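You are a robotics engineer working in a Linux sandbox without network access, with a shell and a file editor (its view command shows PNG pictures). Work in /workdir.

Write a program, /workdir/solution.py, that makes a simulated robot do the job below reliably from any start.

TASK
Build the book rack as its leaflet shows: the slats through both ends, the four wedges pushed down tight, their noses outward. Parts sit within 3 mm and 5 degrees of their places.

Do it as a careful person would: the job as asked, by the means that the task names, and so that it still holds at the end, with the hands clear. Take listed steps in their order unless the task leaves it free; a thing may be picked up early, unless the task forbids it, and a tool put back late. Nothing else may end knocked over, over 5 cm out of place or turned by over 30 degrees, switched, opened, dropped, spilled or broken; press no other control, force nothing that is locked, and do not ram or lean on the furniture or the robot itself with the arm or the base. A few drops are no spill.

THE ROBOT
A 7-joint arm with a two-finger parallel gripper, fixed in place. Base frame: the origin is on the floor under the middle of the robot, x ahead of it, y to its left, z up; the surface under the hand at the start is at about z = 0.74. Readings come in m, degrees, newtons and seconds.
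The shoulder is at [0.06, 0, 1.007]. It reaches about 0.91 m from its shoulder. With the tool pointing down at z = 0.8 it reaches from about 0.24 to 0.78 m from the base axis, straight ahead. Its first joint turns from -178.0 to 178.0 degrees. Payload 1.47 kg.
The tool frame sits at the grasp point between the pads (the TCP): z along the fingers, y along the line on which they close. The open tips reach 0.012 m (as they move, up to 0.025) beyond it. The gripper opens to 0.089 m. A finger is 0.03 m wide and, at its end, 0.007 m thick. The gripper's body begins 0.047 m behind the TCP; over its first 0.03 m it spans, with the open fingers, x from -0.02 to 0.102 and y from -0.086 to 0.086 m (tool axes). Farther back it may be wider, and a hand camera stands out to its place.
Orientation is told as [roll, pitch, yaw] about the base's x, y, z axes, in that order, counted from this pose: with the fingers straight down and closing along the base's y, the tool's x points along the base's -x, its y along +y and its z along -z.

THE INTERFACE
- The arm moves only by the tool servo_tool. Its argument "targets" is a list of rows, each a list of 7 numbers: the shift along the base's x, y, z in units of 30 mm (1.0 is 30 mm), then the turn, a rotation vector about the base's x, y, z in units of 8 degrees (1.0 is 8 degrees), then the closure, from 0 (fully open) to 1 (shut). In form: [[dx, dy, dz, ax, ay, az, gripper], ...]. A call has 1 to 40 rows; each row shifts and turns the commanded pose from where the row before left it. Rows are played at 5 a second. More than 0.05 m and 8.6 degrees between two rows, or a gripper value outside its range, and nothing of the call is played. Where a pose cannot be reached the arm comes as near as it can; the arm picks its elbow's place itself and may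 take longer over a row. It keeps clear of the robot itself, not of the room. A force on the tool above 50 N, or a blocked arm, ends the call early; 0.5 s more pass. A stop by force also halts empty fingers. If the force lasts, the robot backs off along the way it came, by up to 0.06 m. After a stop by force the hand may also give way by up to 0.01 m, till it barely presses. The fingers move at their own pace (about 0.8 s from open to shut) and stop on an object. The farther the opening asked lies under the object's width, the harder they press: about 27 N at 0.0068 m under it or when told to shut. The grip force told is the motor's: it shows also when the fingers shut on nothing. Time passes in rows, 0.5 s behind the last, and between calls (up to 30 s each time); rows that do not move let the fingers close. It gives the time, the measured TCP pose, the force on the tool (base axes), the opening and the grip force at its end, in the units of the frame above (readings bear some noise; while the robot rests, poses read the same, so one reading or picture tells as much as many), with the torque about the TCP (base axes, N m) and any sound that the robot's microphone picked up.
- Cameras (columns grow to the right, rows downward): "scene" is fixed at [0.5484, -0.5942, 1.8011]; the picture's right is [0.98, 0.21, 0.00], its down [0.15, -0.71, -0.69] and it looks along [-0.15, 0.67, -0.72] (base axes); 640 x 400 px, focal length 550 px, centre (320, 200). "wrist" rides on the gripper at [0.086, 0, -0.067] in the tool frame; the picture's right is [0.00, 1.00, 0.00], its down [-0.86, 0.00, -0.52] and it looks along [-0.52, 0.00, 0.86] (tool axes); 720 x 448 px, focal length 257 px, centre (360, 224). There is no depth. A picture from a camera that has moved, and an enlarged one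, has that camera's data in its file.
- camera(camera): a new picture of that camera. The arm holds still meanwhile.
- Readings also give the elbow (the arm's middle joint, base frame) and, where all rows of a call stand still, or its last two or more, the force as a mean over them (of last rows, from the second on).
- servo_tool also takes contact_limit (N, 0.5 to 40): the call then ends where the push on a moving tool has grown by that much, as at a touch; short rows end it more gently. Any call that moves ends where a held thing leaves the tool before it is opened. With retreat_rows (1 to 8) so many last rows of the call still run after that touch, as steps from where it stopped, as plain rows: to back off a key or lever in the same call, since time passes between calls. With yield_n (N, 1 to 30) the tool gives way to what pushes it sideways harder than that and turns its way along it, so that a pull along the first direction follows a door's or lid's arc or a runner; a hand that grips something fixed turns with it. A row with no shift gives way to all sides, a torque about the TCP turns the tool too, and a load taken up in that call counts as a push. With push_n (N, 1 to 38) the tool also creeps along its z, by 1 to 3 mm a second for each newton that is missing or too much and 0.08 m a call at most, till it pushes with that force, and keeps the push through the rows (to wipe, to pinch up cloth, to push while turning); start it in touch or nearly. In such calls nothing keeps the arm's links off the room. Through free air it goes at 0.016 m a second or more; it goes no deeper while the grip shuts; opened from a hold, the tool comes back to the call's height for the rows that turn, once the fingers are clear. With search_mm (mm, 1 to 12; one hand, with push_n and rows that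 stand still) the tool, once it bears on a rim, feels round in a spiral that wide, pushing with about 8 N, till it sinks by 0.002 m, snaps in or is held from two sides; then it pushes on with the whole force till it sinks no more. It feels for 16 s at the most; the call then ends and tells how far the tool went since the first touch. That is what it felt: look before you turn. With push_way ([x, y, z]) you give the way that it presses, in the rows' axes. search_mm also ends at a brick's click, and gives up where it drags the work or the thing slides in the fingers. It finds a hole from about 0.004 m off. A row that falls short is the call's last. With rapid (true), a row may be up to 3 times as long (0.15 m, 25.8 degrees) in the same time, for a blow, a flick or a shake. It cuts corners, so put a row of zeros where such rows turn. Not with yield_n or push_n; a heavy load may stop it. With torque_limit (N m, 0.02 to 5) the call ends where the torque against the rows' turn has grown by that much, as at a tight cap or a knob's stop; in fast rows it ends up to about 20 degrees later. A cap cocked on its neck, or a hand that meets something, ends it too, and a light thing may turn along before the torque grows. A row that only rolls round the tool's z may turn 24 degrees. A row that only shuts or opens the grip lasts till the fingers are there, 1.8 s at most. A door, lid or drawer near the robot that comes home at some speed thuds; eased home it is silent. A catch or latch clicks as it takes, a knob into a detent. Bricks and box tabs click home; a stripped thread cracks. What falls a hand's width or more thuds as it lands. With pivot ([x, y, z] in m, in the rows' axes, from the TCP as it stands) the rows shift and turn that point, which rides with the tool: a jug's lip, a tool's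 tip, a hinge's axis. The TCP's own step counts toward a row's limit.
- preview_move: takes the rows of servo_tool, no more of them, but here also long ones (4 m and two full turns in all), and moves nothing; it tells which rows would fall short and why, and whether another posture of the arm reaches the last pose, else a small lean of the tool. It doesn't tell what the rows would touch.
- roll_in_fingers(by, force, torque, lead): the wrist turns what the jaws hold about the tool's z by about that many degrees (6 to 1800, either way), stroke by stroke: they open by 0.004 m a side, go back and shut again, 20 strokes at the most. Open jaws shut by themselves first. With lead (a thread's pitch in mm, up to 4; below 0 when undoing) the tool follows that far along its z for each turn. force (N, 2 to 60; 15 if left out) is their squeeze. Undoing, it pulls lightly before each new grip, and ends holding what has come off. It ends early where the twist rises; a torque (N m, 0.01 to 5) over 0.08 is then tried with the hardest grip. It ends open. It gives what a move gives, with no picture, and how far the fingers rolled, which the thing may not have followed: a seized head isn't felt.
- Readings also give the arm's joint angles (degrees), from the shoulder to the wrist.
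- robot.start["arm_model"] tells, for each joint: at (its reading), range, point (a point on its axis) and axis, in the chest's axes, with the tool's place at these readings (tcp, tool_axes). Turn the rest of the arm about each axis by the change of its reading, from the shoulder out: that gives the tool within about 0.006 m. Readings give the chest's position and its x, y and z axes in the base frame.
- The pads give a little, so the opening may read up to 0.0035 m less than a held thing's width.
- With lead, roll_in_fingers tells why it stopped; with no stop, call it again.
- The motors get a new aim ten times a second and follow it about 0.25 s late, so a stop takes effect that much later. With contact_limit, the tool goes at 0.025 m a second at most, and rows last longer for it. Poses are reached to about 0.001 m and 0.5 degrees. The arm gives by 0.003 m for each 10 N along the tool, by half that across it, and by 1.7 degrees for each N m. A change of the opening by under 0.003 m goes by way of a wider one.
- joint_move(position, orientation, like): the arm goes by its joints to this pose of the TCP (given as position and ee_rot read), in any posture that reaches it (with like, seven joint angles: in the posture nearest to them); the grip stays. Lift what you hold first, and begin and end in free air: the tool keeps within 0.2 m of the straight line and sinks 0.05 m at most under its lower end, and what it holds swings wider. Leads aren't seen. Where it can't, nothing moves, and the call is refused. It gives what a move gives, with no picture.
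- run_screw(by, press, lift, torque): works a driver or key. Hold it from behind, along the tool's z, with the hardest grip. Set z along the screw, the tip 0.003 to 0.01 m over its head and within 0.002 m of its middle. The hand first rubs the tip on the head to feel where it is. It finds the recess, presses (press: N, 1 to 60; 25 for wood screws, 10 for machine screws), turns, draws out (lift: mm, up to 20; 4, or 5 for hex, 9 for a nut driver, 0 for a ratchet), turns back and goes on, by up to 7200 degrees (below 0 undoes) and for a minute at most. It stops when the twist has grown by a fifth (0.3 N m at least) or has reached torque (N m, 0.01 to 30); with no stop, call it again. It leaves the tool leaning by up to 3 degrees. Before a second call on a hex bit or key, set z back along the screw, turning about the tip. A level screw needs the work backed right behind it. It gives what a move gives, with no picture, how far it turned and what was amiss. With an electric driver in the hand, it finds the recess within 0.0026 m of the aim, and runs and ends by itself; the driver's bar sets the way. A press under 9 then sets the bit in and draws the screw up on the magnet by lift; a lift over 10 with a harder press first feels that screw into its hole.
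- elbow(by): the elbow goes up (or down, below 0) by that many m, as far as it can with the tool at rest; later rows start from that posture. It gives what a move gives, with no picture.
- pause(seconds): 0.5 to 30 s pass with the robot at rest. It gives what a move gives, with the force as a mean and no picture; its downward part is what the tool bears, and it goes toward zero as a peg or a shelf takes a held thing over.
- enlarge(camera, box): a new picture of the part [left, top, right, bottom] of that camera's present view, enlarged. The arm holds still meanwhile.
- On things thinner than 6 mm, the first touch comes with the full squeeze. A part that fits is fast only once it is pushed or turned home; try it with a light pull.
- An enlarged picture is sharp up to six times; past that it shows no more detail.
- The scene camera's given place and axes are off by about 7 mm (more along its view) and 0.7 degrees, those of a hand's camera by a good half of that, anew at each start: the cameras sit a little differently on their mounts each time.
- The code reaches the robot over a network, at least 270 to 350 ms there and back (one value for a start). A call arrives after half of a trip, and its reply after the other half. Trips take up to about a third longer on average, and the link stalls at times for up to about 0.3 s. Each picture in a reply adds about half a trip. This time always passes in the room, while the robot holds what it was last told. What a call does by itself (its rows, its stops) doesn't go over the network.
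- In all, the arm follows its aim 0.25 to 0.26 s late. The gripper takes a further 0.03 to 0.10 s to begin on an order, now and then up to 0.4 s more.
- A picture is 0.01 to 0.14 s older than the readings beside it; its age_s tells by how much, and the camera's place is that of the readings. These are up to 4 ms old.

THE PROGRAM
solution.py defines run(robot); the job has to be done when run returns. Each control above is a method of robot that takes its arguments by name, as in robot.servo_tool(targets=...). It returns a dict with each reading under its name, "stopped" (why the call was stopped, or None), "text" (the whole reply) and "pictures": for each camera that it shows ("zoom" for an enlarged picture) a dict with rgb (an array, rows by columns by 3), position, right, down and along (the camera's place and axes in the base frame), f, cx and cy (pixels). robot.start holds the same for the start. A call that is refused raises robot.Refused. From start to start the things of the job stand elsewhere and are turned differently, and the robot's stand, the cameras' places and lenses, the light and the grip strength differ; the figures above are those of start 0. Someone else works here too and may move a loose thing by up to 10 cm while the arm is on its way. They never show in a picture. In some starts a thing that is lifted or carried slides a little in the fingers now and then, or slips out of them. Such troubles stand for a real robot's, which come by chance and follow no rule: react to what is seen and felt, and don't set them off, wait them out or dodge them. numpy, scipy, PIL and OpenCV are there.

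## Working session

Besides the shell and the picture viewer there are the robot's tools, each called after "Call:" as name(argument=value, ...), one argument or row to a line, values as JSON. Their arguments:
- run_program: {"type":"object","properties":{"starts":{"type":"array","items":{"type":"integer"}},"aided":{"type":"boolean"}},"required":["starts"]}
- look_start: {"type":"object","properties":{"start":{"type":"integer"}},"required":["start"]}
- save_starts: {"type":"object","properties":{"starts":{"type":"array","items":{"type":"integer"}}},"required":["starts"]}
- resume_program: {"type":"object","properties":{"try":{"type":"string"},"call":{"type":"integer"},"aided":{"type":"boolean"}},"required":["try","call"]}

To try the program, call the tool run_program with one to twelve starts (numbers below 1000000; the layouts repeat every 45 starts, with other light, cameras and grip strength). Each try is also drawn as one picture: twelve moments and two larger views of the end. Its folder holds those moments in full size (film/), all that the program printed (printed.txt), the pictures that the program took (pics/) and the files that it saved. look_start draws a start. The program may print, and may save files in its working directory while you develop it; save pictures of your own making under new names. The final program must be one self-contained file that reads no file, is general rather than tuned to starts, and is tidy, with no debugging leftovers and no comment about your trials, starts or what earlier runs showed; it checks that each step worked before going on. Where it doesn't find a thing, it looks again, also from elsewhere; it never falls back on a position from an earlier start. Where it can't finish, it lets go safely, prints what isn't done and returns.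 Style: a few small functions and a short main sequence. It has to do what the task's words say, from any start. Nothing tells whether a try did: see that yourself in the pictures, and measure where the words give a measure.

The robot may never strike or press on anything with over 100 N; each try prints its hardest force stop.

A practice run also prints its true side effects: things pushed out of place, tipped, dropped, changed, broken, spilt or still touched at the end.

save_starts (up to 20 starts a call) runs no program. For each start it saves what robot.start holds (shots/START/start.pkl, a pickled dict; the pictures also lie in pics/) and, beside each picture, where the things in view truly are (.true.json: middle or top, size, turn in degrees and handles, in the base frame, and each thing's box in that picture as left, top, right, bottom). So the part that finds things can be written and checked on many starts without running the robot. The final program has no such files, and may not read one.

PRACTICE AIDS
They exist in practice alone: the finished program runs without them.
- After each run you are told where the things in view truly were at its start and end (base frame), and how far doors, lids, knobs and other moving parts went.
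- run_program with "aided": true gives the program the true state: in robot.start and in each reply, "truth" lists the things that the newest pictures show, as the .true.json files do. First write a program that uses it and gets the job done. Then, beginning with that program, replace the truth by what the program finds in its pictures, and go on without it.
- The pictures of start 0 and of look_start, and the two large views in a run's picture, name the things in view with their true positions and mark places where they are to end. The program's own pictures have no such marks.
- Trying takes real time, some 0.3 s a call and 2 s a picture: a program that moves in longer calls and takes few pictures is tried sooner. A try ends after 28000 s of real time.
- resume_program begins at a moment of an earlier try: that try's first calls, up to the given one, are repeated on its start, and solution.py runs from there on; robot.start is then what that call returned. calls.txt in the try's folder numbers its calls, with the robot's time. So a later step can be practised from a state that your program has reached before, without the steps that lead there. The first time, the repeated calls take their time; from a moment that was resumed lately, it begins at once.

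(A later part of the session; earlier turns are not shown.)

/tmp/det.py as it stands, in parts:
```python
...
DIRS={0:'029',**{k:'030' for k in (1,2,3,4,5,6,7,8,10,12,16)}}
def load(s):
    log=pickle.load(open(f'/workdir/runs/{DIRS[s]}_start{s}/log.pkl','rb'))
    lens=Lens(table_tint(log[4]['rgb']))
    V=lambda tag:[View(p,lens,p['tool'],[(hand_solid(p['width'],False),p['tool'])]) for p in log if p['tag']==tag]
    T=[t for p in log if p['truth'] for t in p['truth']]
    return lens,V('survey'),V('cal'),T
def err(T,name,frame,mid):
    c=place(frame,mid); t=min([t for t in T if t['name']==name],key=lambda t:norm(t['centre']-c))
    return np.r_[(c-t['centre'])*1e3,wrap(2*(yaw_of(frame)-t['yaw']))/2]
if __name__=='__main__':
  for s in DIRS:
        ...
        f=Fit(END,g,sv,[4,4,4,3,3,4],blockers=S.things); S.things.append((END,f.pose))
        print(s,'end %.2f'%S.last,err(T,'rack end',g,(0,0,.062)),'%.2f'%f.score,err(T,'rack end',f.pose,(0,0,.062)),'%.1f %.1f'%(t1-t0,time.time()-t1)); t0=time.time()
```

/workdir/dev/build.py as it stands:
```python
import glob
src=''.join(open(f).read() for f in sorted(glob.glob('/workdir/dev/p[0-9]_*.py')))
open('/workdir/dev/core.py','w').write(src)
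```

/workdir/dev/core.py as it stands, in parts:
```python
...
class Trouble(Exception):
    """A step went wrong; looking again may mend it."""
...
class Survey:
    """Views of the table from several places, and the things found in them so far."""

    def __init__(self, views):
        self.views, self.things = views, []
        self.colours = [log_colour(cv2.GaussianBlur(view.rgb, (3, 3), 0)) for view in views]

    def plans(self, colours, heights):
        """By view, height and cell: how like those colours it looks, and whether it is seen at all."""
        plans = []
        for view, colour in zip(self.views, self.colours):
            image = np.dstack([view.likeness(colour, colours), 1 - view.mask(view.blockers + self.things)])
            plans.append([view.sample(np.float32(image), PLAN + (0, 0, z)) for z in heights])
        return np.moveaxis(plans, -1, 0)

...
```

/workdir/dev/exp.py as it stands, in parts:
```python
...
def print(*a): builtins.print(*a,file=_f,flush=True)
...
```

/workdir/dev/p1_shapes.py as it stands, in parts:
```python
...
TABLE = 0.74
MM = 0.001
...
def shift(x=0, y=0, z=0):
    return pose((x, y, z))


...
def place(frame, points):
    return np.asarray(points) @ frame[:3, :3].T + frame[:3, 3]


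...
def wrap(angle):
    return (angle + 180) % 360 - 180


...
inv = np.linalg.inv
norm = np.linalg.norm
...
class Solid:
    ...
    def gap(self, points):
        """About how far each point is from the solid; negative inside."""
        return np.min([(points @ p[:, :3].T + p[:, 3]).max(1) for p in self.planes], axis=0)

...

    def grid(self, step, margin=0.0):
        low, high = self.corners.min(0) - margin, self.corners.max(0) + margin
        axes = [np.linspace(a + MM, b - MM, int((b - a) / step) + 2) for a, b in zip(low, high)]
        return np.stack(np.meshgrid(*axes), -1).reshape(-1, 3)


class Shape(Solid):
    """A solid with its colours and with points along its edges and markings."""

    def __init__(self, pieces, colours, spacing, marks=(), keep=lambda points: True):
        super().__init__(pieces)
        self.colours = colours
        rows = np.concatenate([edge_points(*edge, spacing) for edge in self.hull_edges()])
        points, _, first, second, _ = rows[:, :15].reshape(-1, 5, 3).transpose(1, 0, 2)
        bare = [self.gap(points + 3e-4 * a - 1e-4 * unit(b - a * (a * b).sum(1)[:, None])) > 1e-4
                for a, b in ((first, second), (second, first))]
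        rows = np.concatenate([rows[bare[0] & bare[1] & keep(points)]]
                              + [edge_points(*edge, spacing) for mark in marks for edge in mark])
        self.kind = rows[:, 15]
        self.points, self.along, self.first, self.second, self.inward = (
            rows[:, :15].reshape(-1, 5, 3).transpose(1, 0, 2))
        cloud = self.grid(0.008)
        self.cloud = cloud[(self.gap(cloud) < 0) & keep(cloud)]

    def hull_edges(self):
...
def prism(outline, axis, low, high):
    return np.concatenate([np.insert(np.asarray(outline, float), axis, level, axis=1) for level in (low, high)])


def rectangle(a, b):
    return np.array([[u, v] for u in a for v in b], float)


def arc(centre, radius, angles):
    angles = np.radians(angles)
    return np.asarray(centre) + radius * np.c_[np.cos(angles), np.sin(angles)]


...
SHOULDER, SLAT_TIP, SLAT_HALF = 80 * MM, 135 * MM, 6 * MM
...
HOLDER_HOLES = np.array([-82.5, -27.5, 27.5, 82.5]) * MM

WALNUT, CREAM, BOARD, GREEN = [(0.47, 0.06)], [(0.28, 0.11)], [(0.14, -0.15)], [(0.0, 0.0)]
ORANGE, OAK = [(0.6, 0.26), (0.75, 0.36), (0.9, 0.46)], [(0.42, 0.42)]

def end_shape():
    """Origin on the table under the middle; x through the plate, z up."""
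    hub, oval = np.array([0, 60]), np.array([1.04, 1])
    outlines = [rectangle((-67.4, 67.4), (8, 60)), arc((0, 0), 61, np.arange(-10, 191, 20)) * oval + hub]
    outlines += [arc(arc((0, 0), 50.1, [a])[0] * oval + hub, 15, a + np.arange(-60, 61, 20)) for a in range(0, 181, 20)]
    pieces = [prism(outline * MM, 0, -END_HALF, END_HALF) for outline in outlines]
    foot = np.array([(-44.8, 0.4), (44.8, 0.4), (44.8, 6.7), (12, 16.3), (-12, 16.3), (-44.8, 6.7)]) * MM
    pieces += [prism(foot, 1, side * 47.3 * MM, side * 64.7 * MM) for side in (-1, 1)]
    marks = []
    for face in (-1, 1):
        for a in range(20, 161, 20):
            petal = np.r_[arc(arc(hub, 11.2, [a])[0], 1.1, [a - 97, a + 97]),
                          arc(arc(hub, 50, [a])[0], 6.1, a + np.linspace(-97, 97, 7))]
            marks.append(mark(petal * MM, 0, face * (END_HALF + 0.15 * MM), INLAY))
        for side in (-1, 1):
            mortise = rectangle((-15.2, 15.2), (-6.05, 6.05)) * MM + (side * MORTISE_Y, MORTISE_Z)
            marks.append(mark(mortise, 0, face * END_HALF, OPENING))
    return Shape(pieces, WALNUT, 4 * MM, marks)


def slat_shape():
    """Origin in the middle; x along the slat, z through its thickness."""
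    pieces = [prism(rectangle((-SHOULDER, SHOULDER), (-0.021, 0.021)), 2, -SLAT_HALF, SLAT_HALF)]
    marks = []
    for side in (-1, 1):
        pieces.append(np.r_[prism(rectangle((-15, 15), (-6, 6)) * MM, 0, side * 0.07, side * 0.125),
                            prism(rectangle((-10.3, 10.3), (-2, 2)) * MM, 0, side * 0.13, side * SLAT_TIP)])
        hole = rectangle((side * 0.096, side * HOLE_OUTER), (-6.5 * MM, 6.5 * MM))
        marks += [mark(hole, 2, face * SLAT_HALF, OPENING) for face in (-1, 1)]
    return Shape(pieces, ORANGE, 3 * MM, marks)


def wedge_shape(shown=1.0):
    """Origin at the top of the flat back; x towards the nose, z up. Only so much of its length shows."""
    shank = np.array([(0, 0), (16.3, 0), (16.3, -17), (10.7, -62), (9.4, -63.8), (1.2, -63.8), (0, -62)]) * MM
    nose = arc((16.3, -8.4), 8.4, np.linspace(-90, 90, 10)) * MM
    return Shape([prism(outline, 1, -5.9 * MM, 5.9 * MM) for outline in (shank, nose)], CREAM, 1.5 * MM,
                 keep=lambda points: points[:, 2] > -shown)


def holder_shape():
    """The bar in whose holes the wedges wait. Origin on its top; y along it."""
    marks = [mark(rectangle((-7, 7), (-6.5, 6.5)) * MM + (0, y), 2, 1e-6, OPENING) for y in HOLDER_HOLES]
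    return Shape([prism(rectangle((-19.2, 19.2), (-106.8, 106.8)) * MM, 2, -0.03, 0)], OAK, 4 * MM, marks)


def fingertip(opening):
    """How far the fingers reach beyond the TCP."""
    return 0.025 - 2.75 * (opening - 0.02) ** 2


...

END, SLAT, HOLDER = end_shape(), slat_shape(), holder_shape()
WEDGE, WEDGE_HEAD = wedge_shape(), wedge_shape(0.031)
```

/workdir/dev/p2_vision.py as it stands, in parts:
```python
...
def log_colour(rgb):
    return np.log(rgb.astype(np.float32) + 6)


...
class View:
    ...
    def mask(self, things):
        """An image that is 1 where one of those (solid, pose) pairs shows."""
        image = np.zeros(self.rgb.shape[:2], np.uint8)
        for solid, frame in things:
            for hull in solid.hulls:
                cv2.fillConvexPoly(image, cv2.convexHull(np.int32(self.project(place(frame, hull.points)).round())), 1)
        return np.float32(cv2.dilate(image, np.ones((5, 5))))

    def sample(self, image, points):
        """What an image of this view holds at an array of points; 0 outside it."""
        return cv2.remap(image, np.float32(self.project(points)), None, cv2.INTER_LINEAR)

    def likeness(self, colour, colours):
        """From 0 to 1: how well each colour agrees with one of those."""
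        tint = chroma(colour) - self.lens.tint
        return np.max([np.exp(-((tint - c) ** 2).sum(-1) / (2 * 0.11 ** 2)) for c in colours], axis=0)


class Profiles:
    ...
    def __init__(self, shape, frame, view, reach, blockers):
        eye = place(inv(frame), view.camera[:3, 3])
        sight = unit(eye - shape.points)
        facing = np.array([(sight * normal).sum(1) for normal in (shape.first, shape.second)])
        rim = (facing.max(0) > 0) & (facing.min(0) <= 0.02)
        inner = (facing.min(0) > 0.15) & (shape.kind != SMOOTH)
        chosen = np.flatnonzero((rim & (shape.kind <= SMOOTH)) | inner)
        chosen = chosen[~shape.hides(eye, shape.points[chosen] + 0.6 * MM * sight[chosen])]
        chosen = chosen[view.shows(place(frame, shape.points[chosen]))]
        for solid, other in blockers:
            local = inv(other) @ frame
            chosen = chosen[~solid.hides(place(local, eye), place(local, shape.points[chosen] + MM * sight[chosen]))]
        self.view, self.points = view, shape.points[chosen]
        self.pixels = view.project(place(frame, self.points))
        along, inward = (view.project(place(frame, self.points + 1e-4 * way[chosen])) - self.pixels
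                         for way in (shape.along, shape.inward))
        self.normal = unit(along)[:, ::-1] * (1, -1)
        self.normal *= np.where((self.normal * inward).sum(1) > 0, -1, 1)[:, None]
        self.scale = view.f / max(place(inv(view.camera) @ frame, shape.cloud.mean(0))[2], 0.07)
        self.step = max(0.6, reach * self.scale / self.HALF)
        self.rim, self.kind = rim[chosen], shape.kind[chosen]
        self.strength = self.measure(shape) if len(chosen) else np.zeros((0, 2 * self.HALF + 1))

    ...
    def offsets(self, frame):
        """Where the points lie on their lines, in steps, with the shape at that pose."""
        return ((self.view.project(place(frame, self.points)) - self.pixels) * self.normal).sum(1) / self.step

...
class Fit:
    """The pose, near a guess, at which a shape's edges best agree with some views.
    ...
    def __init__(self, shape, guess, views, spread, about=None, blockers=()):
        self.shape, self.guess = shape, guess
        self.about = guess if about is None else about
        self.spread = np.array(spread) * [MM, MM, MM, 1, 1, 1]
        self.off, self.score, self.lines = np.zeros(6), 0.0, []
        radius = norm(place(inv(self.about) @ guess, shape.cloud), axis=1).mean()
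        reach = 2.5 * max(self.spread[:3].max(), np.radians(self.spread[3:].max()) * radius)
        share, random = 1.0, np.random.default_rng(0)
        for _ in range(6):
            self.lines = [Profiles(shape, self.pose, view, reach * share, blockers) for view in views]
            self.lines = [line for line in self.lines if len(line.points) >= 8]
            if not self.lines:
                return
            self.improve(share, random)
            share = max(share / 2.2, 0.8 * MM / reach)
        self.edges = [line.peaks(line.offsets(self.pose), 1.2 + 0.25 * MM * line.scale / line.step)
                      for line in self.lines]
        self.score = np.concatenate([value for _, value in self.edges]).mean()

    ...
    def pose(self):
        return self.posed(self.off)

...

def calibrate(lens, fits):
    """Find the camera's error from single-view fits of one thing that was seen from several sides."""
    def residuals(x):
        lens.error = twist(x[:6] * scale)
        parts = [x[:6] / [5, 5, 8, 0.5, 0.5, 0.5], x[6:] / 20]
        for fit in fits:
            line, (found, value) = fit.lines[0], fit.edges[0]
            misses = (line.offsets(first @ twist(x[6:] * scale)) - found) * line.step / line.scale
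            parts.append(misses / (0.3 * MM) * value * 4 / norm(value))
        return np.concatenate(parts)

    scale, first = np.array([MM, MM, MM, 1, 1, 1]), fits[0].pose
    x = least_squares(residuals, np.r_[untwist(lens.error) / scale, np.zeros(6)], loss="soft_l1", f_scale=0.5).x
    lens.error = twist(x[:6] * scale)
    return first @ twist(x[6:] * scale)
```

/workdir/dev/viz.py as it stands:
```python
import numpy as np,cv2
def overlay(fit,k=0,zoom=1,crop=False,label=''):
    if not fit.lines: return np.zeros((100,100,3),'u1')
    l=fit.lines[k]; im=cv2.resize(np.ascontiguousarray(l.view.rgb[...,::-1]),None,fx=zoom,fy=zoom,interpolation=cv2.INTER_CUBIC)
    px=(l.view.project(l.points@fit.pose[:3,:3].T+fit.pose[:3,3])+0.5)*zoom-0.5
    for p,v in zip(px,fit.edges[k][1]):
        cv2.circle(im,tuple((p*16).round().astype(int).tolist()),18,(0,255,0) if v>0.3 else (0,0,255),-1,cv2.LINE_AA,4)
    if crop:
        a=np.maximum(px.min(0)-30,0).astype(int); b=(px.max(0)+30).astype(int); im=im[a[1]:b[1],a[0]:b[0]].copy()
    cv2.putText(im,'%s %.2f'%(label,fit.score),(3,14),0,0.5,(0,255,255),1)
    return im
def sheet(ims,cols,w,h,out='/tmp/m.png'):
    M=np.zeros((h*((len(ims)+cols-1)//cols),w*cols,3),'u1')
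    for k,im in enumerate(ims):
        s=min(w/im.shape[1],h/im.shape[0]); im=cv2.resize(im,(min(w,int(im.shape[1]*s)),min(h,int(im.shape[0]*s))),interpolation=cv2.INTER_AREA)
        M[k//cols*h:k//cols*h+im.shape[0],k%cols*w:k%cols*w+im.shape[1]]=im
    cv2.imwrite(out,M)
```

View /tmp/m.png

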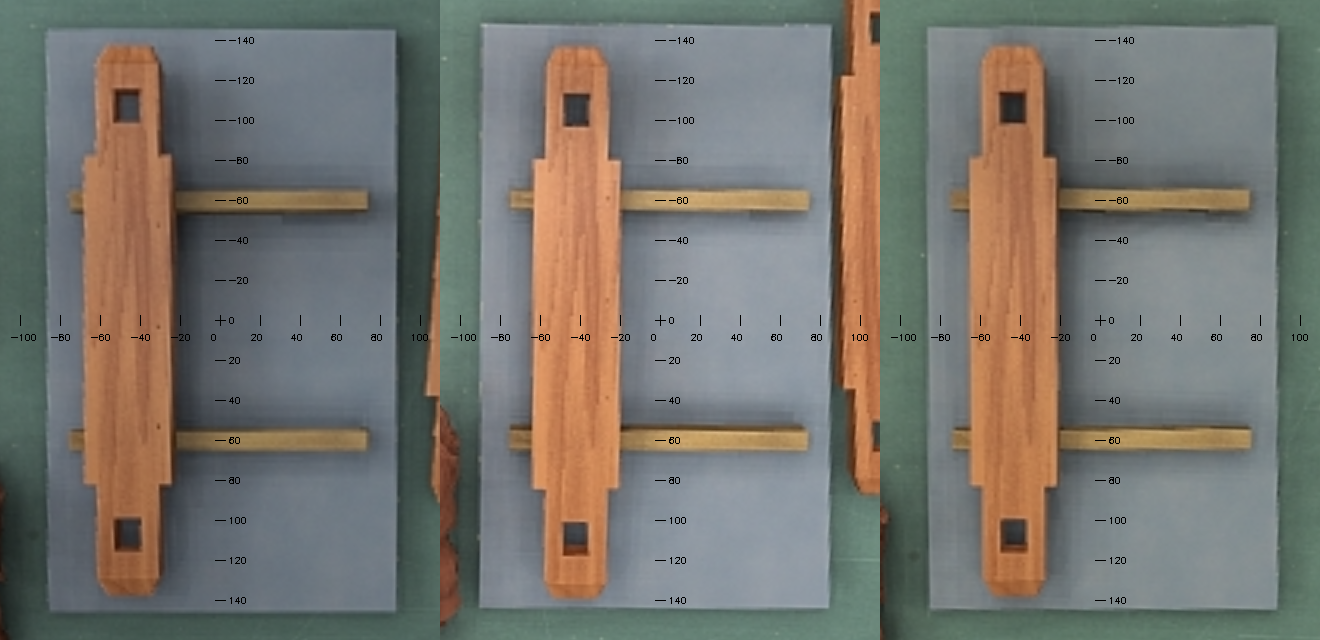

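```bash
cd /workdir; python3 - <<'E'
s=open('dev/p1_shapes.py').read()
s=s.replace('''    def grid(self, step, margin=0.0):''','''    def filling(self, step):
        points = self.grid(step)
        return points[self.gap(points) < 0]

    def grid(self, step, margin=0.0):''')
s=s.replace('''    def __init__(self, pieces, colours, spacing, marks=(), keep=lambda points: True):
        super().__init__(pieces)
        self.colours = colours
''','''    def __init__(self, name, pieces, colours, spacing, marks=(), keep=lambda points: True):
        super().__init__(pieces)
        self.name, self.colours = name, colours
''')
s=s.replace('''        cloud = self.grid(0.008)
        self.cloud = cloud[(self.gap(cloud) < 0) & keep(cloud)]
''','''        cloud = self.filling(0.003)
        self.cloud = cloud[keep(cloud)]
        self.middle = self.cloud.mean(0)
''')
s=s.replace('return Shape(pieces, WALNUT','return Shape("an end", pieces, WALNUT').replace('return Shape(pieces, ORANGE','return Shape("a slat", pieces, ORANGE')
s=s.replace('''    return Shape([prism(outline, 1, -5.9 * MM, 5.9 * MM) for outline in (shank, nose)], CREAM, 1.5 * MM,
                 keep=lambda points: points[:, 2] > -shown)''','''    pieces = [prism(outline, 1, -5.9 * MM, 5.9 * MM) for outline in (shank, nose)]
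    return Shape("a wedge", pieces, CREAM, 1.5 * MM, keep=lambda points: points[:, 2] > -shown)''')
s=s.replace('''    return Shape([prism(rectangle((-19.2, 19.2), (-106.8, 106.8)) * MM, 2, -0.03, 0)], OAK, 4 * MM, marks)
''','''    return Shape("the wedges' holder", [block(0.0192, 0.1068, -0.03, 0)], OAK, 4 * MM, marks)


def slat_board_shape():
    rails = [block(0.075, 0.005, 0.009, 0.021) + (0, y, 0) for y in (-0.06, 0.06)]
    return Shape("the slats' board", [block(0.09, 0.15, 0, 0.009)] + rails, GREY, 6 * MM)
''')
s=s.replace('''def arc(centre''','''def block(half_x, half_y, low, high):
    return prism(rectangle((-half_x, half_x), (-half_y, half_y)), 2, low, high)


def arc(centre''')
s=s.replace("pieces = [prism(rectangle((-SHOULDER, SHOULDER), (-0.021, 0.021)), 2, -SLAT_HALF, SLAT_HALF)]","pieces = [block(SHOULDER, 0.021, -SLAT_HALF, SLAT_HALF)]")
s=s.replace('WALNUT, CREAM, BOARD, GREEN','WALNUT, CREAM, GREY, GREEN').replace('[(0.42, 0.42)]','[(0.44, 0.37)]').replace('[(0.28, 0.11)], [(0.14, -0.15)]','[(0.28, 0.1)], [(0.15, -0.145)]')
s=s.replace('''END, SLAT, HOLDER = end_shape(), slat_shape(), holder_shape()
WEDGE, WEDGE_HEAD = wedge_shape(), wedge_shape(0.031)''','''END, SLAT, WEDGE, WEDGE_HEAD = end_shape(), slat_shape(), wedge_shape(), wedge_shape(0.031)
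HOLDER, SLAT_BOARD = holder_shape(), slat_board_shape()
WEDGE_BOARD = Shape("the wedges' board", [block(0.1, 0.14, -0.039, -0.03) + (-0.062, 0.0175, 0)], GREY, 6 * MM)''')
open('dev/p1_shapes.py','w').write(s)
s=open('dev/p2_vision.py').read()
s=s.replace("shape.cloud.mean(0))[2]","shape.middle)[2]").replace("radius = norm(place(inv(self.about) @ guess, shape.cloud), axis=1).mean()","radius = norm(place(inv(self.about) @ guess, shape.cloud[::7]), axis=1).mean()")
open('dev/p2_vision.py','w').write(s)
E
cat > dev/p4_survey.py <<'E'


# ---------------------------------------------------------------- the survey

CELL = 0.004
PLAN = np.stack(np.meshgrid(*[np.arange(-0.3, 0.95, CELL)] * 2, [0.0], indexing="ij"), -1)[:, :, 0]


def cells(points):
    index = np.rint((points[..., :2] - PLAN[0, 0, :2]) / CELL).astype(int).clip(0, len(PLAN) - 1)
    return index[..., 0], index[..., 1]


def grown(plan, by):
    size = 2 * round(by / CELL) + 1
    return cv2.dilate(np.float32(plan), cv2.getStructuringElement(cv2.MORPH_ELLIPSE, (size, size)))


def distance_to(mask):
    return np.minimum(CELL * cv2.distanceTransform(np.uint8(~mask), cv2.DIST_L2, 5), 1)


def spanned(indices):
    """The convex part of the plan that those cells span."""
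    hull = cv2.convexHull(np.int32(indices)[:, ::-1].copy())
    return cv2.fillConvexPoly(np.zeros(PLAN.shape[:2], np.uint8), hull, 1) > 0


def relief(things):
    """How high above the table those (shape, pose) pairs stand in each cell."""
    height = np.zeros(PLAN.shape[:2])
    for shape, frame in things:
        points = place(frame, shape.cloud)
        np.maximum.at(height, cells(points), points[:, 2] + MM - TABLE)
    return height


def some(points, count):
    return np.random.default_rng(0).permutation(points)[:count]


class Survey:
    """Views of the table from several places, and the things found in them so far."""

    def __init__(self, views):
        self.views, self.things = views, []
        self.colours = [log_colour(cv2.GaussianBlur(view.rgb, (3, 3), 0)) for view in views]
        like, seen = self.plans(GREEN, [TABLE])
        self.bare = cv2.medianBlur(np.uint8((like * seen).max(0)[0] > 0.35), 3) > 0
        inner = np.argwhere(distance_to(~self.bare) > 0.02)
        if not len(inner):
            raise Trouble("the table is not to be seen")
        self.table = grown(spanned(inner), 0.02) > 0
        self.air = spanned(np.r_[inner, np.c_[cells(np.array([(-0.3, 0), (0, -0.3), (0.9, -0.3)]))]]) & ~self.table

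    def plans(self, colours, heights):
        """By view, height and cell: how like those colours it looks, and whether it is seen at all."""
        plans = []
        for view, colour in zip(self.views, self.colours):
            image = np.dstack([view.likeness(colour, colours), 1 - view.mask(view.blockers + self.things)])
            plans.append([view.sample(np.float32(image), PLAN + (0, 0, z)) for z in heights])
        return np.moveaxis(plans, -1, 0)

    def guesses(self, shape, rests, turn=180):
        """Poses, the best first, in which a shape has its colour inside it and not beside it."""
        shell = shape.grid(0.004, 0.012)
        shell = shell[np.abs(shape.gap(shell) - 0.008) < 0.004]
        probes = []
        for rest in rests:
            inside, outside = place(rest, some(shape.cloud, 70)), place(rest, shell)
            beside = np.abs(outside[:, 2] - inside[:, 2].mean()) < np.abs(inside[:, 2] - inside[:, 2].mean()).max()
            probes.append(np.r_[inside, some(outside[beside], 70)])
        heights = np.arange(np.min(probes, (0, 1))[2] + 0.004, np.max(probes, (0, 1))[2] + 0.004, 0.008)
        like, seen = self.plans(shape.colours, heights)
        volume = np.exp((np.log(like + 0.05) * seen).sum(0) / (seen.sum(0) + 1e-3)) * (seen.sum(0) > 1.5)
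        spots = PLAN[self.table & (grown(volume.max(0), 0.02) > 0.3) & (~self.bare | (shape is WEDGE))]
        rows = []
        for rest, points in zip(rests, probes):
            layers = np.abs(points[:, 2:] - heights).argmin(1)
            for yaw in range(0, turn, 6):
                values = volume[(layers, *cells(spots[:, None] + place(pose(yaw=yaw), points)))]
                scores = values[:, :70].mean(1) - 0.7 * values[:, 70:].mean(1)
                rows += [(scores[k], spots[k], yaw, rest) for k in np.argsort(-scores)[:200]]
        rows.sort(key=lambda row: -row[0])
        for _ in range(4):
            if rows:
                self.last, spot, yaw, rest = rows[0]
                yield pose(spot, yaw=yaw) @ rest
                rows = [row for row in rows if norm(row[1] - spot) > 0.02 or abs(wrap(360 / turn * (row[2] - yaw))) > 40]

    def find(self, shape, heights, spread):
        """The pose of one more thing of that shape, whose origin is at about one of those heights."""
        for guess in self.guesses(shape, [shift(z=TABLE + height) for height in heights]):
            fit = Fit(shape, guess, self.views, spread, blockers=self.things)
            self.report(shape, fit)
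            if fit.score > 0.3:
                self.things.append((shape, fit.pose))
                return self.things[-1][1]
        raise Trouble(f"{shape.name} is not to be seen")

    def report(self, shape, fit):
        pass

    def heights(self, without=()):
        """How high it is in each cell without the things at those poses. What is unknown rises steeply."""
        unknown = ~(self.bare | self.air | (grown(relief(self.things), 0.016) > 0))
        rest = [thing for thing in self.things if not any(thing[1] is frame for frame in without)]
        return np.maximum(relief(rest), np.minimum(3 * distance_to(~unknown), 0.27))
E
python3 dev/build.py
cat > /tmp/det5.py <<'E'
exec(open('/tmp/det.py').read().split("if __name__")[0])
L=pickle.load(open('/workdir/dev/lens.pkl','rb'))
ims=[];SS={}
Survey.report=lambda S,sh,f: print('%s %.2f/%.2f'%(sh.name[-6:],S.last,f.score),end=' | ')
for s in DIRS:
    lens,sv,cal,T=load(s); lens.error=L[s]; t0=time.time(); S=Survey(sv); E=[]
    for k in range(2): E.append(abs(err(T,'rack end',S.find(END,[.004],[4,4,4,3,3,4]),(0,0,.062))).max())
    h=S.find(HOLDER,[.0397],[3,3,1,.3,.3,3])
    h=min((h,h@pose(yaw=180)),key=lambda h:S.bare[cells(place(h,WEDGE_BOARD.cloud))].mean())
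    S.things+=[(WEDGE_BOARD,h)]+[(WEDGE_HEAD,h@shift(-.0073,y,.035)) for y in HOLDER_HOLES]
    for k in range(2): E.append(abs(err(T,'slat',S.find(SLAT,[.007,.017,.027],[4,4,4,1,3,3]),(0,0,0))).max())
    try: S.find(SLAT_BOARD,[0],[5,5,1,.3,.3,3])
    except Trouble as e: print(e)
    H=S.heights(); print(s,np.array(E),'%.1fs'%(time.time()-t0))
    im=cv2.applyColorMap(np.uint8(np.sqrt(H/.27)*255),cv2.COLORMAP_JET); im[S.air]=255; ims.append(im[::-1,::-1])
    S.colours=S.views=None; S.things=[(sh.name if sh is not WEDGE_HEAD else 'head',f) for sh,f in S.things]; SS[s]=S
pickle.dump(SS,open('/tmp/surveys.pkl','wb'))
viz.sheet(ims,4,400,400)
E
rm -f /tmp/m.png; python3 /tmp/det5.py
```

```text
Traceback (most recent call last):
  File "/tmp/det5.py", line 7, in <module>
    for k in range(2): E.append(abs(err(T,'rack end',S.find(END,[.004],[4,4,4,3,3,4]),(0,0,.062))).max())
                                                     ~~~~~~^^^^^^^^^^^^^^^^^^^^^^^^^^
  File "/workdir/dev/core.py", line 647, in find
    for guess in self.guesses(shape, [shift(z=TABLE + height) for height in heights]):
                 ~~~~~~~~~~~~^^^^^^^^^^^^^^^^^^^^^^^^^^^^^^^^^^^^^^^^^^^^^^^^^^^^^^^^
  File "/workdir/dev/core.py", line 626, in guesses
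    probes.append(np.r_[inside, some(outside[beside], 70)])
                  ~~~~~^^^^^^^^^^^^^^^^^^^^^^^^^^^^^^^^^^^
ValueError: all the input arrays must have same number of dimensions, but the array at index 0 has 3 dimension(s) and the array at index 1 has 2 dimension(s)
```

View /tmp/m.png

```text
The path /tmp/m.png does not exist. Please provide a valid path.
```

```bash
cd /workdir; python3 - <<'E'
s=open('dev/p1_shapes.py').read()
s=s.replace("marks=(), keep=lambda points: True):","marks=(), lowest=-1.0):").replace("& keep(points)]]","& (points[:, 2] > lowest)]]").replace("cloud[keep(cloud)]","cloud[cloud[:, 2] > lowest]").replace("keep=lambda points: points[:, 2] > -shown)","lowest=-shown)")
open('dev/p1_shapes.py','w').write(s)
E
python3 dev/build.py; rm -f /tmp/m.png; python3 /tmp/det5.py
```

```text
an end 0.49/0.66 | an end 0.38/0.71 | holder 0.69/0.60 | a slat 0.68/0.72 | a slat 0.68/0.71 |  board 0.35/0.13 |  board 0.35/0.06 |  board 0.35/0.06 |  board 0.33/0.06 | the slats' board is not to be seen
0 [0.8 0.8 0.5 1. ] 23.0s
an end 0.48/0.56 | an end 0.41/0.54 | holder 0.62/0.47 | a slat 0.75/0.63 | a slat 0.72/0.61 |  board 0.35/0.06 |  board 0.33/0.06 |  board 0.31/0.09 |  board 0.31/0.10 | the slats' board is not to be seen
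1 [0.9 1.9 1.3 1.8] 22.7s
an end 0.51/0.65 | an end 0.43/0.70 | holder 0.70/0.61 | a slat 0.72/0.80 | a slat 0.58/0.75 |  board 0.45/0.18 |  board 0.44/0.14 |  board 0.44/0.10 |  board 0.43/0.07 | the slats' board is not to be seen
2 [1.1 1.2 1.6 1.6] 20.1s
an end 0.38/0.72 | an end 0.32/0.66 | holder 0.71/0.60 | a slat 0.45/0.64 | a slat 0.40/0.63 |  board 0.33/0.06 |  board 0.32/0.10 |  board 0.32/0.10 |  board 0.32/0.09 | the slats' board is not to be seen
3 [1.2 1.4 1.1 1.1] 18.4s
an end 0.53/0.65 | an end 0.53/0.68 | holder 0.62/0.56 | a slat 0.76/0.73 | a slat 0.75/0.74 |  board 0.38/0.10 |  board 0.33/0.12 |  board 0.32/0.11 |  board 0.32/0.13 | the slats' board is not to be seen
4 [1.3 0.9 0.9 1. ] 20.7s
an end 0.38/0.58 | an end 0.37/0.60 | holder 0.72/0.52 | a slat 0.71/0.68 | a slat 0.70/0.70 |  board 0.42/0.09 |  board 0.40/0.09 |  board 0.37/0.10 |  board 0.36/0.14 | the slats' board is not to be seen
5 [2.1 0.9 1.3 1.3] 20.3s
an end 0.39/0.57 | an end 0.36/0.55 | holder 0.49/0.47 | a slat 0.77/0.63 | a slat 0.66/0.66 |  board 0.44/0.13 |  board 0.44/0.10 |  board 0.42/0.10 |  board 0.42/0.08 | the slats' board is not to be seen
6 [1.7 1.6 2.7 2. ] 13.7s
an end 0.49/0.69 | an end 0.43/0.73 | holder 0.74/0.62 | a slat 0.80/0.80 | a slat 0.75/0.75 |  board 0.46/0.11 |  board 0.45/0.08 |  board 0.45/0.11 |  board 0.44/0.20 | the slats' board is not to be seen
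7 [0.9 1.  1.3 1.5] 21.0s
an end 0.45/0.53 | an end 0.44/0.53 | holder 0.66/0.48 | a slat 0.78/0.64 | a slat 0.76/0.65 |  board 0.39/0.08 |  board 0.38/0.09 |  board 0.38/0.08 |  board 0.36/0.05 | the slats' board is not to be seen
8 [1.8 1.6 0.7 0.6] 16.6s
an end 0.48/0.56 | an end 0.42/0.64 | holder 0.67/0.54 | a slat 0.77/0.70 | a slat 0.77/0.65 |  board 0.38/0.08 |  board 0.36/0.09 |  board 0.35/0.08 |  board 0.35/0.10 | the slats' board is not to be seen
10 [1.  1.3 1.3 0.9] 14.3s
an end 0.50/0.69 | an end 0.46/0.73 | holder 0.67/0.60 | a slat 0.77/0.77 | a slat 0.77/0.71 |  board 0.45/0.11 |  board 0.44/0.16 |  board 0.44/0.07 |  board 0.44/0.12 | the slats' board is not to be seen
12 [0.6 1.8 1.5 2.2] 19.6s
an end 0.46/0.66 | an end 0.43/0.65 | holder 0.74/0.59 | a slat 0.83/0.77 | a slat 0.72/0.73 |  board 0.45/0.10 |  board 0.45/0.12 |  board 0.44/0.09 |  board 0.43/0.13 | the slats' board is not to be seen
16 [0.6 0.5 1.2 2.5] 18.2s
```

View /tmp/m.png

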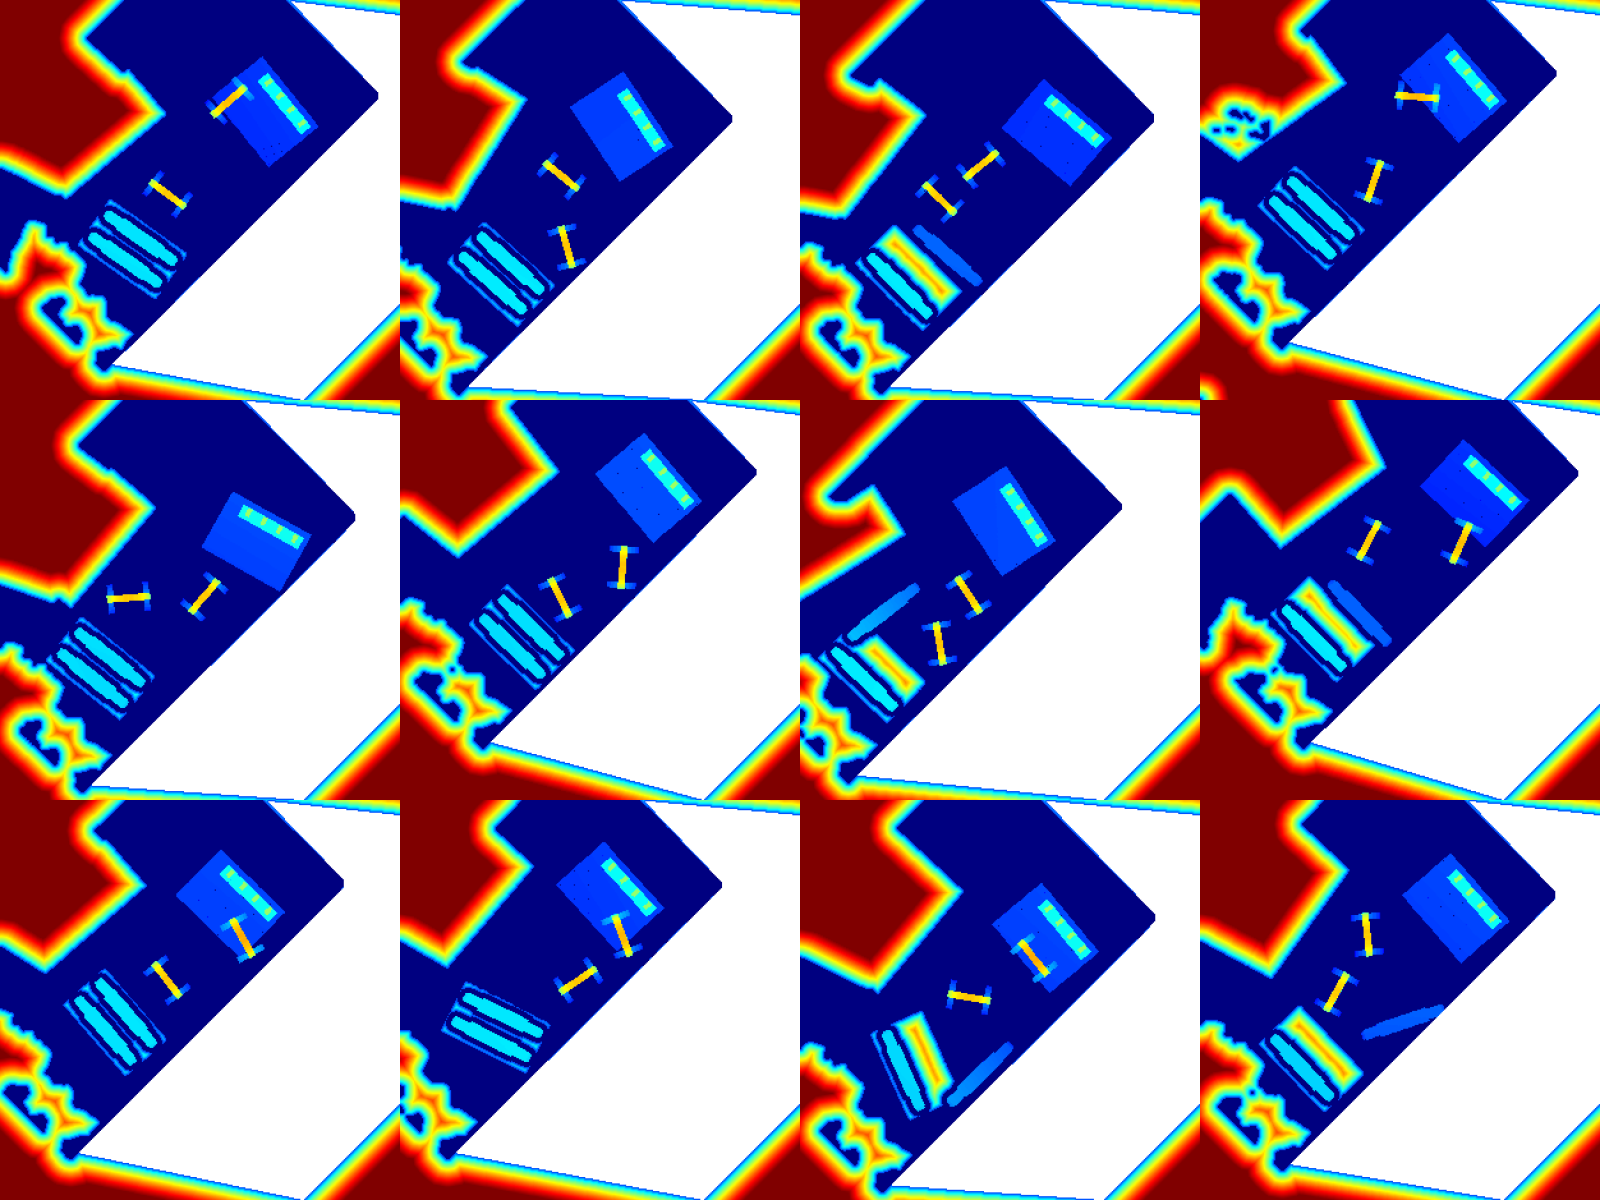

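```bash
cd /workdir; python3 - <<'E'
s=open('dev/p1_shapes.py').read()
i=s.index('def slat_board_shape'); j=s.index('def fingertip')
s=s[:i]+s[j:]
s=s.replace('''HOLDER, SLAT_BOARD = holder_shape(), slat_board_shape()
''','''HOLDER = holder_shape()
SLAT_BOARD = Shape("the slats' board", [block(0.09, 0.15, 0, 0.009)], GREY, 6 * MM)
RAILS = Shape("the rails", [block(0.075, 0.005, 0.009, 0.021) + (0, y, 0) for y in (-0.06, 0.06)], OAK, 6 * MM)
''')
open('dev/p1_shapes.py','w').write(s)
s=open('dev/p4_survey.py').read()
s=s.replace('''        self.bare = cv2.medianBlur(np.uint8((like * seen).max(0)[0] > 0.35), 3) > 0
''','''        green = cv2.morphologyEx(np.uint8((like * seen).max(0)[0] > 0.35), cv2.MORPH_OPEN, np.ones((3, 3)))
        _, patches, stats, _ = cv2.connectedComponentsWithStats(green)
        self.bare = (green > 0) & (stats[patches, cv2.CC_STAT_AREA] > 0.08 ** 2 / CELL ** 2)
''')
i=s.index('        spots = PLAN[self.table'); j=s.index('        rows.sort(')
s=s[:i]+'''        spots = PLAN[::2, ::2][(self.table & (grown(volume.max(0), 0.02) > 0.3))[::2, ::2]]
        rows = []
        for rest, points in zip(rests, probes):
            layers = np.abs(points[:, 2:] - heights).argmin(1)
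            for yaw in range(0, turn, 6):
                values = stamped(volume, spots, place(pose(yaw=yaw), points), layers)
                scores = values[:, :70].mean(1) - 0.7 * values[:, 70:].mean(1)
                rows += [(scores[k], spots[k], yaw, rest) for k in np.argsort(-scores)[:50]]
'''+s[j:]
s=s.replace('''def grown(plan, by):''','''def stamped(plan, spots, offsets, layers=0):
    """By spot and offset, what a plan (or a stack of plans) holds at each offset from each spot."""
    stride = len(PLAN)
    steps = np.rint(offsets[:, :2] / CELL).astype(int) @ (stride, 1) + layers * stride ** 2
    return plan.take(np.ravel_multi_index(cells(spots), PLAN.shape[:2])[:, None] + steps, mode="clip")


def grown(plan, by):''')
open('dev/p4_survey.py','w').write(s)
E
sed -i 's/try: S.find(SLAT_BOARD,\[0\],\[5,5,1,.3,.3,3\])/try: S.things.append((RAILS,S.find(SLAT_BOARD,[0],[5,5,1,.3,.3,3])))/' /tmp/det5.py
python3 dev/build.py; rm -f /tmp/m.png; python3 /tmp/det5.py | cut -c1-200
```

```text
an end 0.48/0.66 | an end 0.36/0.71 | holder 0.67/0.60 | a slat 0.68/0.72 | a slat 0.67/0.71 |  board 0.38/0.15 |  board 0.38/0.07 |  board 0.38/0.07 |  board 0.37/0.09 | the slats' board is not to be
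0 [0.8 0.8 0.5 0.9] 4.7s
an end 0.47/0.56 | an end 0.38/0.54 | holder 0.62/0.47 | a slat 0.74/0.63 | a slat 0.70/0.61 |  board 0.36/0.16 |  board 0.36/0.07 |  board 0.36/0.09 |  board 0.34/0.06 | the slats' board is not to be
1 [0.9 2.  1.5 1.8] 5.1s
an end 0.49/0.65 | an end 0.41/0.71 | holder 0.66/0.61 | a slat 0.70/0.80 | a slat 0.57/0.75 |  board 0.60/0.46 | 2 [1.1 1.2 1.6 1.6] 4.7s
an end 0.38/0.72 | an end 0.29/0.66 | holder 0.68/0.60 | a slat 0.45/0.64 | a slat 0.40/0.62 |  board 0.41/0.25 |  board 0.39/0.27 |  board 0.37/0.09 |  board 0.36/0.36 | 3 [1.1 1.4 1.1 1. ] 5.0s
an end 0.53/0.65 | an end 0.53/0.68 | holder 0.61/0.56 | a slat 0.73/0.73 | a slat 0.72/0.74 |  board 0.35/0.23 |  board 0.35/0.09 |  board 0.35/0.08 |  board 0.34/0.16 | the slats' board is not to be
4 [1.3 0.9 0.9 1. ] 5.4s
an end 0.37/0.58 | an end 0.34/0.59 | holder 0.68/0.52 | a slat 0.71/0.68 | a slat 0.69/0.70 |  board 0.42/0.25 |  board 0.42/0.13 |  board 0.41/0.18 |  board 0.40/0.09 | the slats' board is not to be
5 [2.1 0.9 1.3 1.4] 5.2s
an end 0.38/0.57 | an end 0.35/0.55 | holder 0.48/0.46 | a slat 0.77/0.63 | a slat 0.66/0.66 |  board 0.55/0.24 |  board 0.54/0.06 |  board 0.51/0.30 | 6 [1.8 1.6 2.  2. ] 4.9s
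an end 0.44/0.69 | an end 0.41/0.73 | holder 0.71/0.62 | a slat 0.79/0.80 | a slat 0.74/0.75 |  board 0.59/0.46 | 7 [1.  1.  1.3 1.5] 4.5s
an end 0.45/0.53 | an end 0.43/0.53 | holder 0.65/0.48 | a slat 0.78/0.64 | a slat 0.76/0.65 |  board 0.46/0.21 |  board 0.40/0.10 |  board 0.40/0.16 |  board 0.39/0.09 | the slats' board is not to be
8 [1.8 1.7 0.7 0.6] 5.2s
an end 0.46/0.56 | an end 0.40/0.64 | holder 0.66/0.54 | a slat 0.77/0.65 | a slat 0.75/0.70 |  board 0.42/0.21 |  board 0.39/0.21 |  board 0.38/0.08 |  board 0.37/0.05 | the slats' board is not to be
10 [1.  1.3 0.9 1.2] 5.3s
an end 0.50/0.69 | an end 0.45/0.73 | holder 0.63/0.61 | a slat 0.77/0.77 | a slat 0.76/0.71 |  board 0.57/0.27 |  board 0.54/0.29 |  board 0.53/0.12 |  board 0.52/0.14 | the slats' board is not to be
12 [0.6 1.8 1.5 2.4] 5.1s
an end 0.46/0.64 | an end 0.40/0.64 | holder 0.72/0.59 | a slat 0.81/0.77 | a slat 0.71/0.73 |  board 0.60/0.29 |  board 0.59/0.18 |  board 0.55/0.19 |  board 0.55/0.28 | the slats' board is not to be
16 [0.7 0.3 1.2 2.7] 5.3s
```

```bash
cd /workdir; python3 - <<'E'
s=open('dev/p4_survey.py').read()
s=s.replace('''        volume = np.exp((np.log(like + 0.05) * seen).sum(0) / (seen.sum(0) + 1e-3)) * (seen.sum(0) > 1.5)
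''','''        shown = seen.sum(0) > 1.5
        volume = np.exp((np.log(like + 0.05) * seen).sum(0) / (seen.sum(0) + 1e-3)) * shown
''')
s=s.replace('''                values = stamped(volume, spots, place(pose(yaw=yaw), points), layers)
                scores = values[:, :70].mean(1) - 0.7 * values[:, 70:].mean(1)
''','''                total, count = (stamped(plan, spots, place(pose(yaw=yaw), points), layers).reshape(-1, 2, 70).sum(2)
                                for plan in (volume, shown))
                scores = total / (count + 10) @ (1, -0.7)
''')
open('dev/p4_survey.py','w').write(s)
E
cat >> /tmp/det5.py <<'E'
E
sed -i 's/^Survey.report=.*/Survey.report=lambda S,sh,f: print("%s %.2f\/%.2f"%(sh.name[-4:],S.last,f.score),*([err(T,"slat board",f.guess,(0,0,.01)).round(),err(T,"slat board",f.pose,(0,0,.01)).round()] if sh is SLAT_BOARD else []),end=" | ")/' /tmp/det5.py
python3 dev/build.py; rm -f /tmp/m.png; python3 /tmp/det5.py | sed 's/  */ /g' | cut -c1-260
```

```text
 end 0.42/0.66 | end 0.32/0.71 | lder 0.59/0.60 | slat 0.59/0.72 | slat 0.59/0.71 | oard 0.45/0.66 [ 1. -2. -0. -1.] [-1. -0. 0. -0.] | 0 [0.8 0.8 0.5 0.9] 4.9s
 end 0.41/0.56 | end 0.33/0.54 | lder 0.54/0.47 | slat 0.65/0.63 | slat 0.62/0.61 | oard 0.52/0.53 [-4. 3. 0. 0.] [-1. -0. 1. -0.] | 1 [0.9 2. 1.5 1.8] 4.5s
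 end 0.43/0.65 | end 0.36/0.71 | lder 0.58/0.61 | slat 0.61/0.80 | slat 0.50/0.75 | oard 0.59/0.48 [ 23. -20. 0. 3.] [ 22. -22. 0. 0.] | 2 [1.1 1.2 1.6 1.6] 4.2s
 end 0.33/0.72 | end 0.26/0.66 | lder 0.59/0.60 | slat 0.39/0.64 | slat 0.35/0.62 | oard 0.53/0.67 [0. 3. 0. 1.] [-0. -0. 1. 0.] | 3 [1.1 1.4 1.1 1. ] 4.5s
 end 0.47/0.65 | end 0.46/0.68 | lder 0.53/0.56 | slat 0.64/0.73 | slat 0.63/0.74 | oard 0.52/0.66 [-3. 3. -0. 3.] [ 1. 0. -0. 0.] | 4 [1.3 0.9 0.9 1. ] 4.6s
 end 0.33/0.58 | end 0.30/0.59 | lder 0.59/0.52 | slat 0.62/0.68 | slat 0.60/0.70 | oard 0.56/0.61 [-5. -6. 0. 3.] [-1. -1. -0. 1.] | 5 [2.1 0.9 1.3 1.4] 4.9s
 end 0.33/0.57 | end 0.30/0.55 | lder 0.42/0.46 | slat 0.67/0.63 | slat 0.58/0.66 | oard 0.58/0.30 [ 17. -20. 0. 2.] [ 8. -9. 0. -0.] | oard 0.58/0.59 [-7. 4. 0. 2.] [-1. 0. 0. -0.] | 6 [1.8 1.6 2. 2. ] 4.8s
 end 0.38/0.69 | end 0.36/0.73 | lder 0.62/0.62 | slat 0.70/0.80 | slat 0.64/0.75 | oard 0.61/0.46 [ 26. -23. 0. 4.] [ 25. -26. 0. 0.] | 7 [1. 1. 1.3 1.5] 4.4s
 end 0.40/0.53 | end 0.38/0.53 | lder 0.58/0.48 | slat 0.68/0.64 | slat 0.67/0.65 | oard 0.56/0.55 [-4. 0. -0. 1.] [-0. -1. 1. 0.] | 8 [1.8 1.7 0.7 0.6] 5.1s
 end 0.41/0.56 | end 0.35/0.64 | lder 0.58/0.54 | slat 0.67/0.65 | slat 0.66/0.70 | oard 0.55/0.60 [-3. -2. 0. 2.] [-0. 1. 1. -0.] | 10 [1. 1.3 0.9 1.2] 4.5s
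 end 0.43/0.69 | end 0.39/0.73 | lder 0.55/0.61 | slat 0.68/0.77 | slat 0.66/0.71 | oard 0.59/0.64 [-5. 0. 0. 0.] [-0. -0. -1. 0.] | 12 [0.6 1.8 1.5 2.4] 4.7s
 end 0.40/0.64 | end 0.35/0.64 | lder 0.63/0.59 | slat 0.71/0.77 | slat 0.63/0.73 | oard 0.60/0.67 [-2. 4. -0. -2.] [-1. -1. -1. -0.] | 16 [0.7 0.3 1.2 2.7] 4.8s
```

```bash
cd /workdir; python3 - <<'E'
s=open('dev/p4_survey.py').read()
i=s.index('        for guess in self.guesses(shape, [shift'); j=s.index('    def report')
s=s[:i]+'''        guesses = self.guesses(shape, [shift(z=TABLE + height) for height in heights])
        fit = best_fit(Fit(shape, guess, self.views, spread, blockers=self.things) for guess in guesses)
        if fit is None:
            raise Trouble(f"{shape.name} is not to be seen")
        self.things.append((shape, fit.pose))
        return self.things[-1][1]

'''+s[s.index('    def heights'):]
s=s.replace('self.last, spot','_, spot').replace('70).sum(2)','PROBES).sum(2)').replace(', 70)',', PROBES)').replace('(count + 10)','(count + 0.15 * PROBES)').replace('CELL = 0.004\n','CELL, PROBES = 0.004, 120\n')
open('dev/p4_survey.py','w').write(s)
s=open('dev/p2_vision.py').read()
s=s.replace('''def calibrate(''','''def best_fit(fits, least=0.33, enough=0.52):
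    """The first of some fits that is good enough, else the best that will do, else None."""
    best = None
    for fit in fits:
        if fit.score > (best.score if best else least):
            best = fit
        if fit.score > enough:
            break
    return best


def calibrate(''')
open('dev/p2_vision.py','w').write(s)
s=open('/tmp/det5.py').read()
s=s.replace("    for k in range(2): E.append(abs(err(T,'slat',","    b=S.find(SLAT_BOARD,[0],[5,5,1,.3,.3,3]); E.append(abs(err(T,'slat board',b,(0,0,.01))).max())\n    for k in range(2): E.append(abs(err(T,'slat',")
i=s.index('    try: S.things'); j=s.index('    H=S.heights')
s=s[:i]+'    S.things.append((RAILS,b))\n'+s[j:]
s=s.replace("S=Survey(sv);","S=Survey(sv);").replace("Survey.report=","_i=Fit.__init__\ndef _n(f,*a,**k): _i(f,*a,**k); print('%.2f'%f.score,end=' ')\nFit.__init__=_n\nxx=")
open('/tmp/det5.py','w').write(s)
E
python3 dev/build.py; rm -f /tmp/m.png; python3 /tmp/det5.py | sed 's/  */ /g' | cut -c1-260; grep -n "reshape(-1, 2" dev/p4_survey.py
```

```text
0.66 0.71 0.60 0.14 0.17 0.15 0.06 
91:                total, count = (stamped(plan, spots, place(pose(yaw=yaw), points), layers).reshape(-1, 2, PROBES).sum(2)Traceback (most recent call last):
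  File "/tmp/det5.py", line 14, in <module>
    b=S.find(SLAT_BOARD,[0],[5,5,1,.3,.3,3]); E.append(abs(err(T,'slat board',b,(0,0,.01))).max())
  File "/workdir/dev/core.py", line 669, in find
    raise Trouble(f"{shape.name} is not to be seen")
core.Trouble: the slats' board is not to be seen
```

```bash
cd /workdir; python3 - <<'E'
s=open('/tmp/det5.py').read()
l="    b=S.find(SLAT_BOARD,[0],[5,5,1,.3,.3,3]); E.append(abs(err(T,'slat board',b,(0,0,.01))).max())\n"
s=s.replace(l,'').replace('    S.things.append((RAILS,b))',l+'    S.things.append((RAILS,b))')
open('/tmp/det5.py','w').write(s)
E
rm -f /tmp/m.png; python3 /tmp/det5.py | sed 's/  */ /g' | cut -c1-260
```

```text
0.66 0.71 0.60 0.72 0.71 0.66 0 [0.8 0.8 0.5 0.9 1.3] 5.4s
0.56 0.54 0.47 0.33 0.34 0.29 0.63 0.61 0.53 1 [0.9 1.9 1.5 1.8 1.4] 5.4s
0.65 0.70 0.45 0.42 0.41 0.38 0.80 0.75 0.64 2 [1.1 1.2 1.6 1.6 1. ] 5.5s
0.72 0.66 0.60 0.52 0.43 0.62 0.52 0.43 0.51 0.31 0.67 3 [1.2 1.4 1. 7.2 0.8] 6.2s
0.68 0.65 0.43 0.56 0.73 0.74 0.66 4 [0.9 1.3 0.9 1. 0.6] 5.0s
0.59 0.59 0.52 0.67 0.70 0.61 5 [2.3 0.9 1.7 1.4 0.8] 5.0s
0.57 0.56 0.46 0.34 0.36 0.30 0.63 0.66 0.59 6 [1.8 1.6 2.5 2. 1.2] 5.2s
0.69 0.73 0.62 0.80 0.75 0.69 7 [1. 1. 1.3 1.5 1.1] 5.1s
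0.53 0.53 0.48 0.33 0.32 0.30 0.64 0.65 0.55 8 [1.8 1.7 0.7 0.6 1.1] 5.9s
0.57 0.64 0.54 0.70 0.65 0.60 10 [1.1 1.3 1.2 0.9 0.8] 5.0s
0.69 0.73 0.41 0.60 0.70 0.77 0.64 12 [0.6 1.8 2. 1.5 1.4] 5.0s
0.64 0.64 0.59 0.77 0.73 0.67 16 [0.7 0.3 1.2 2.7 1.3] 4.7s
```

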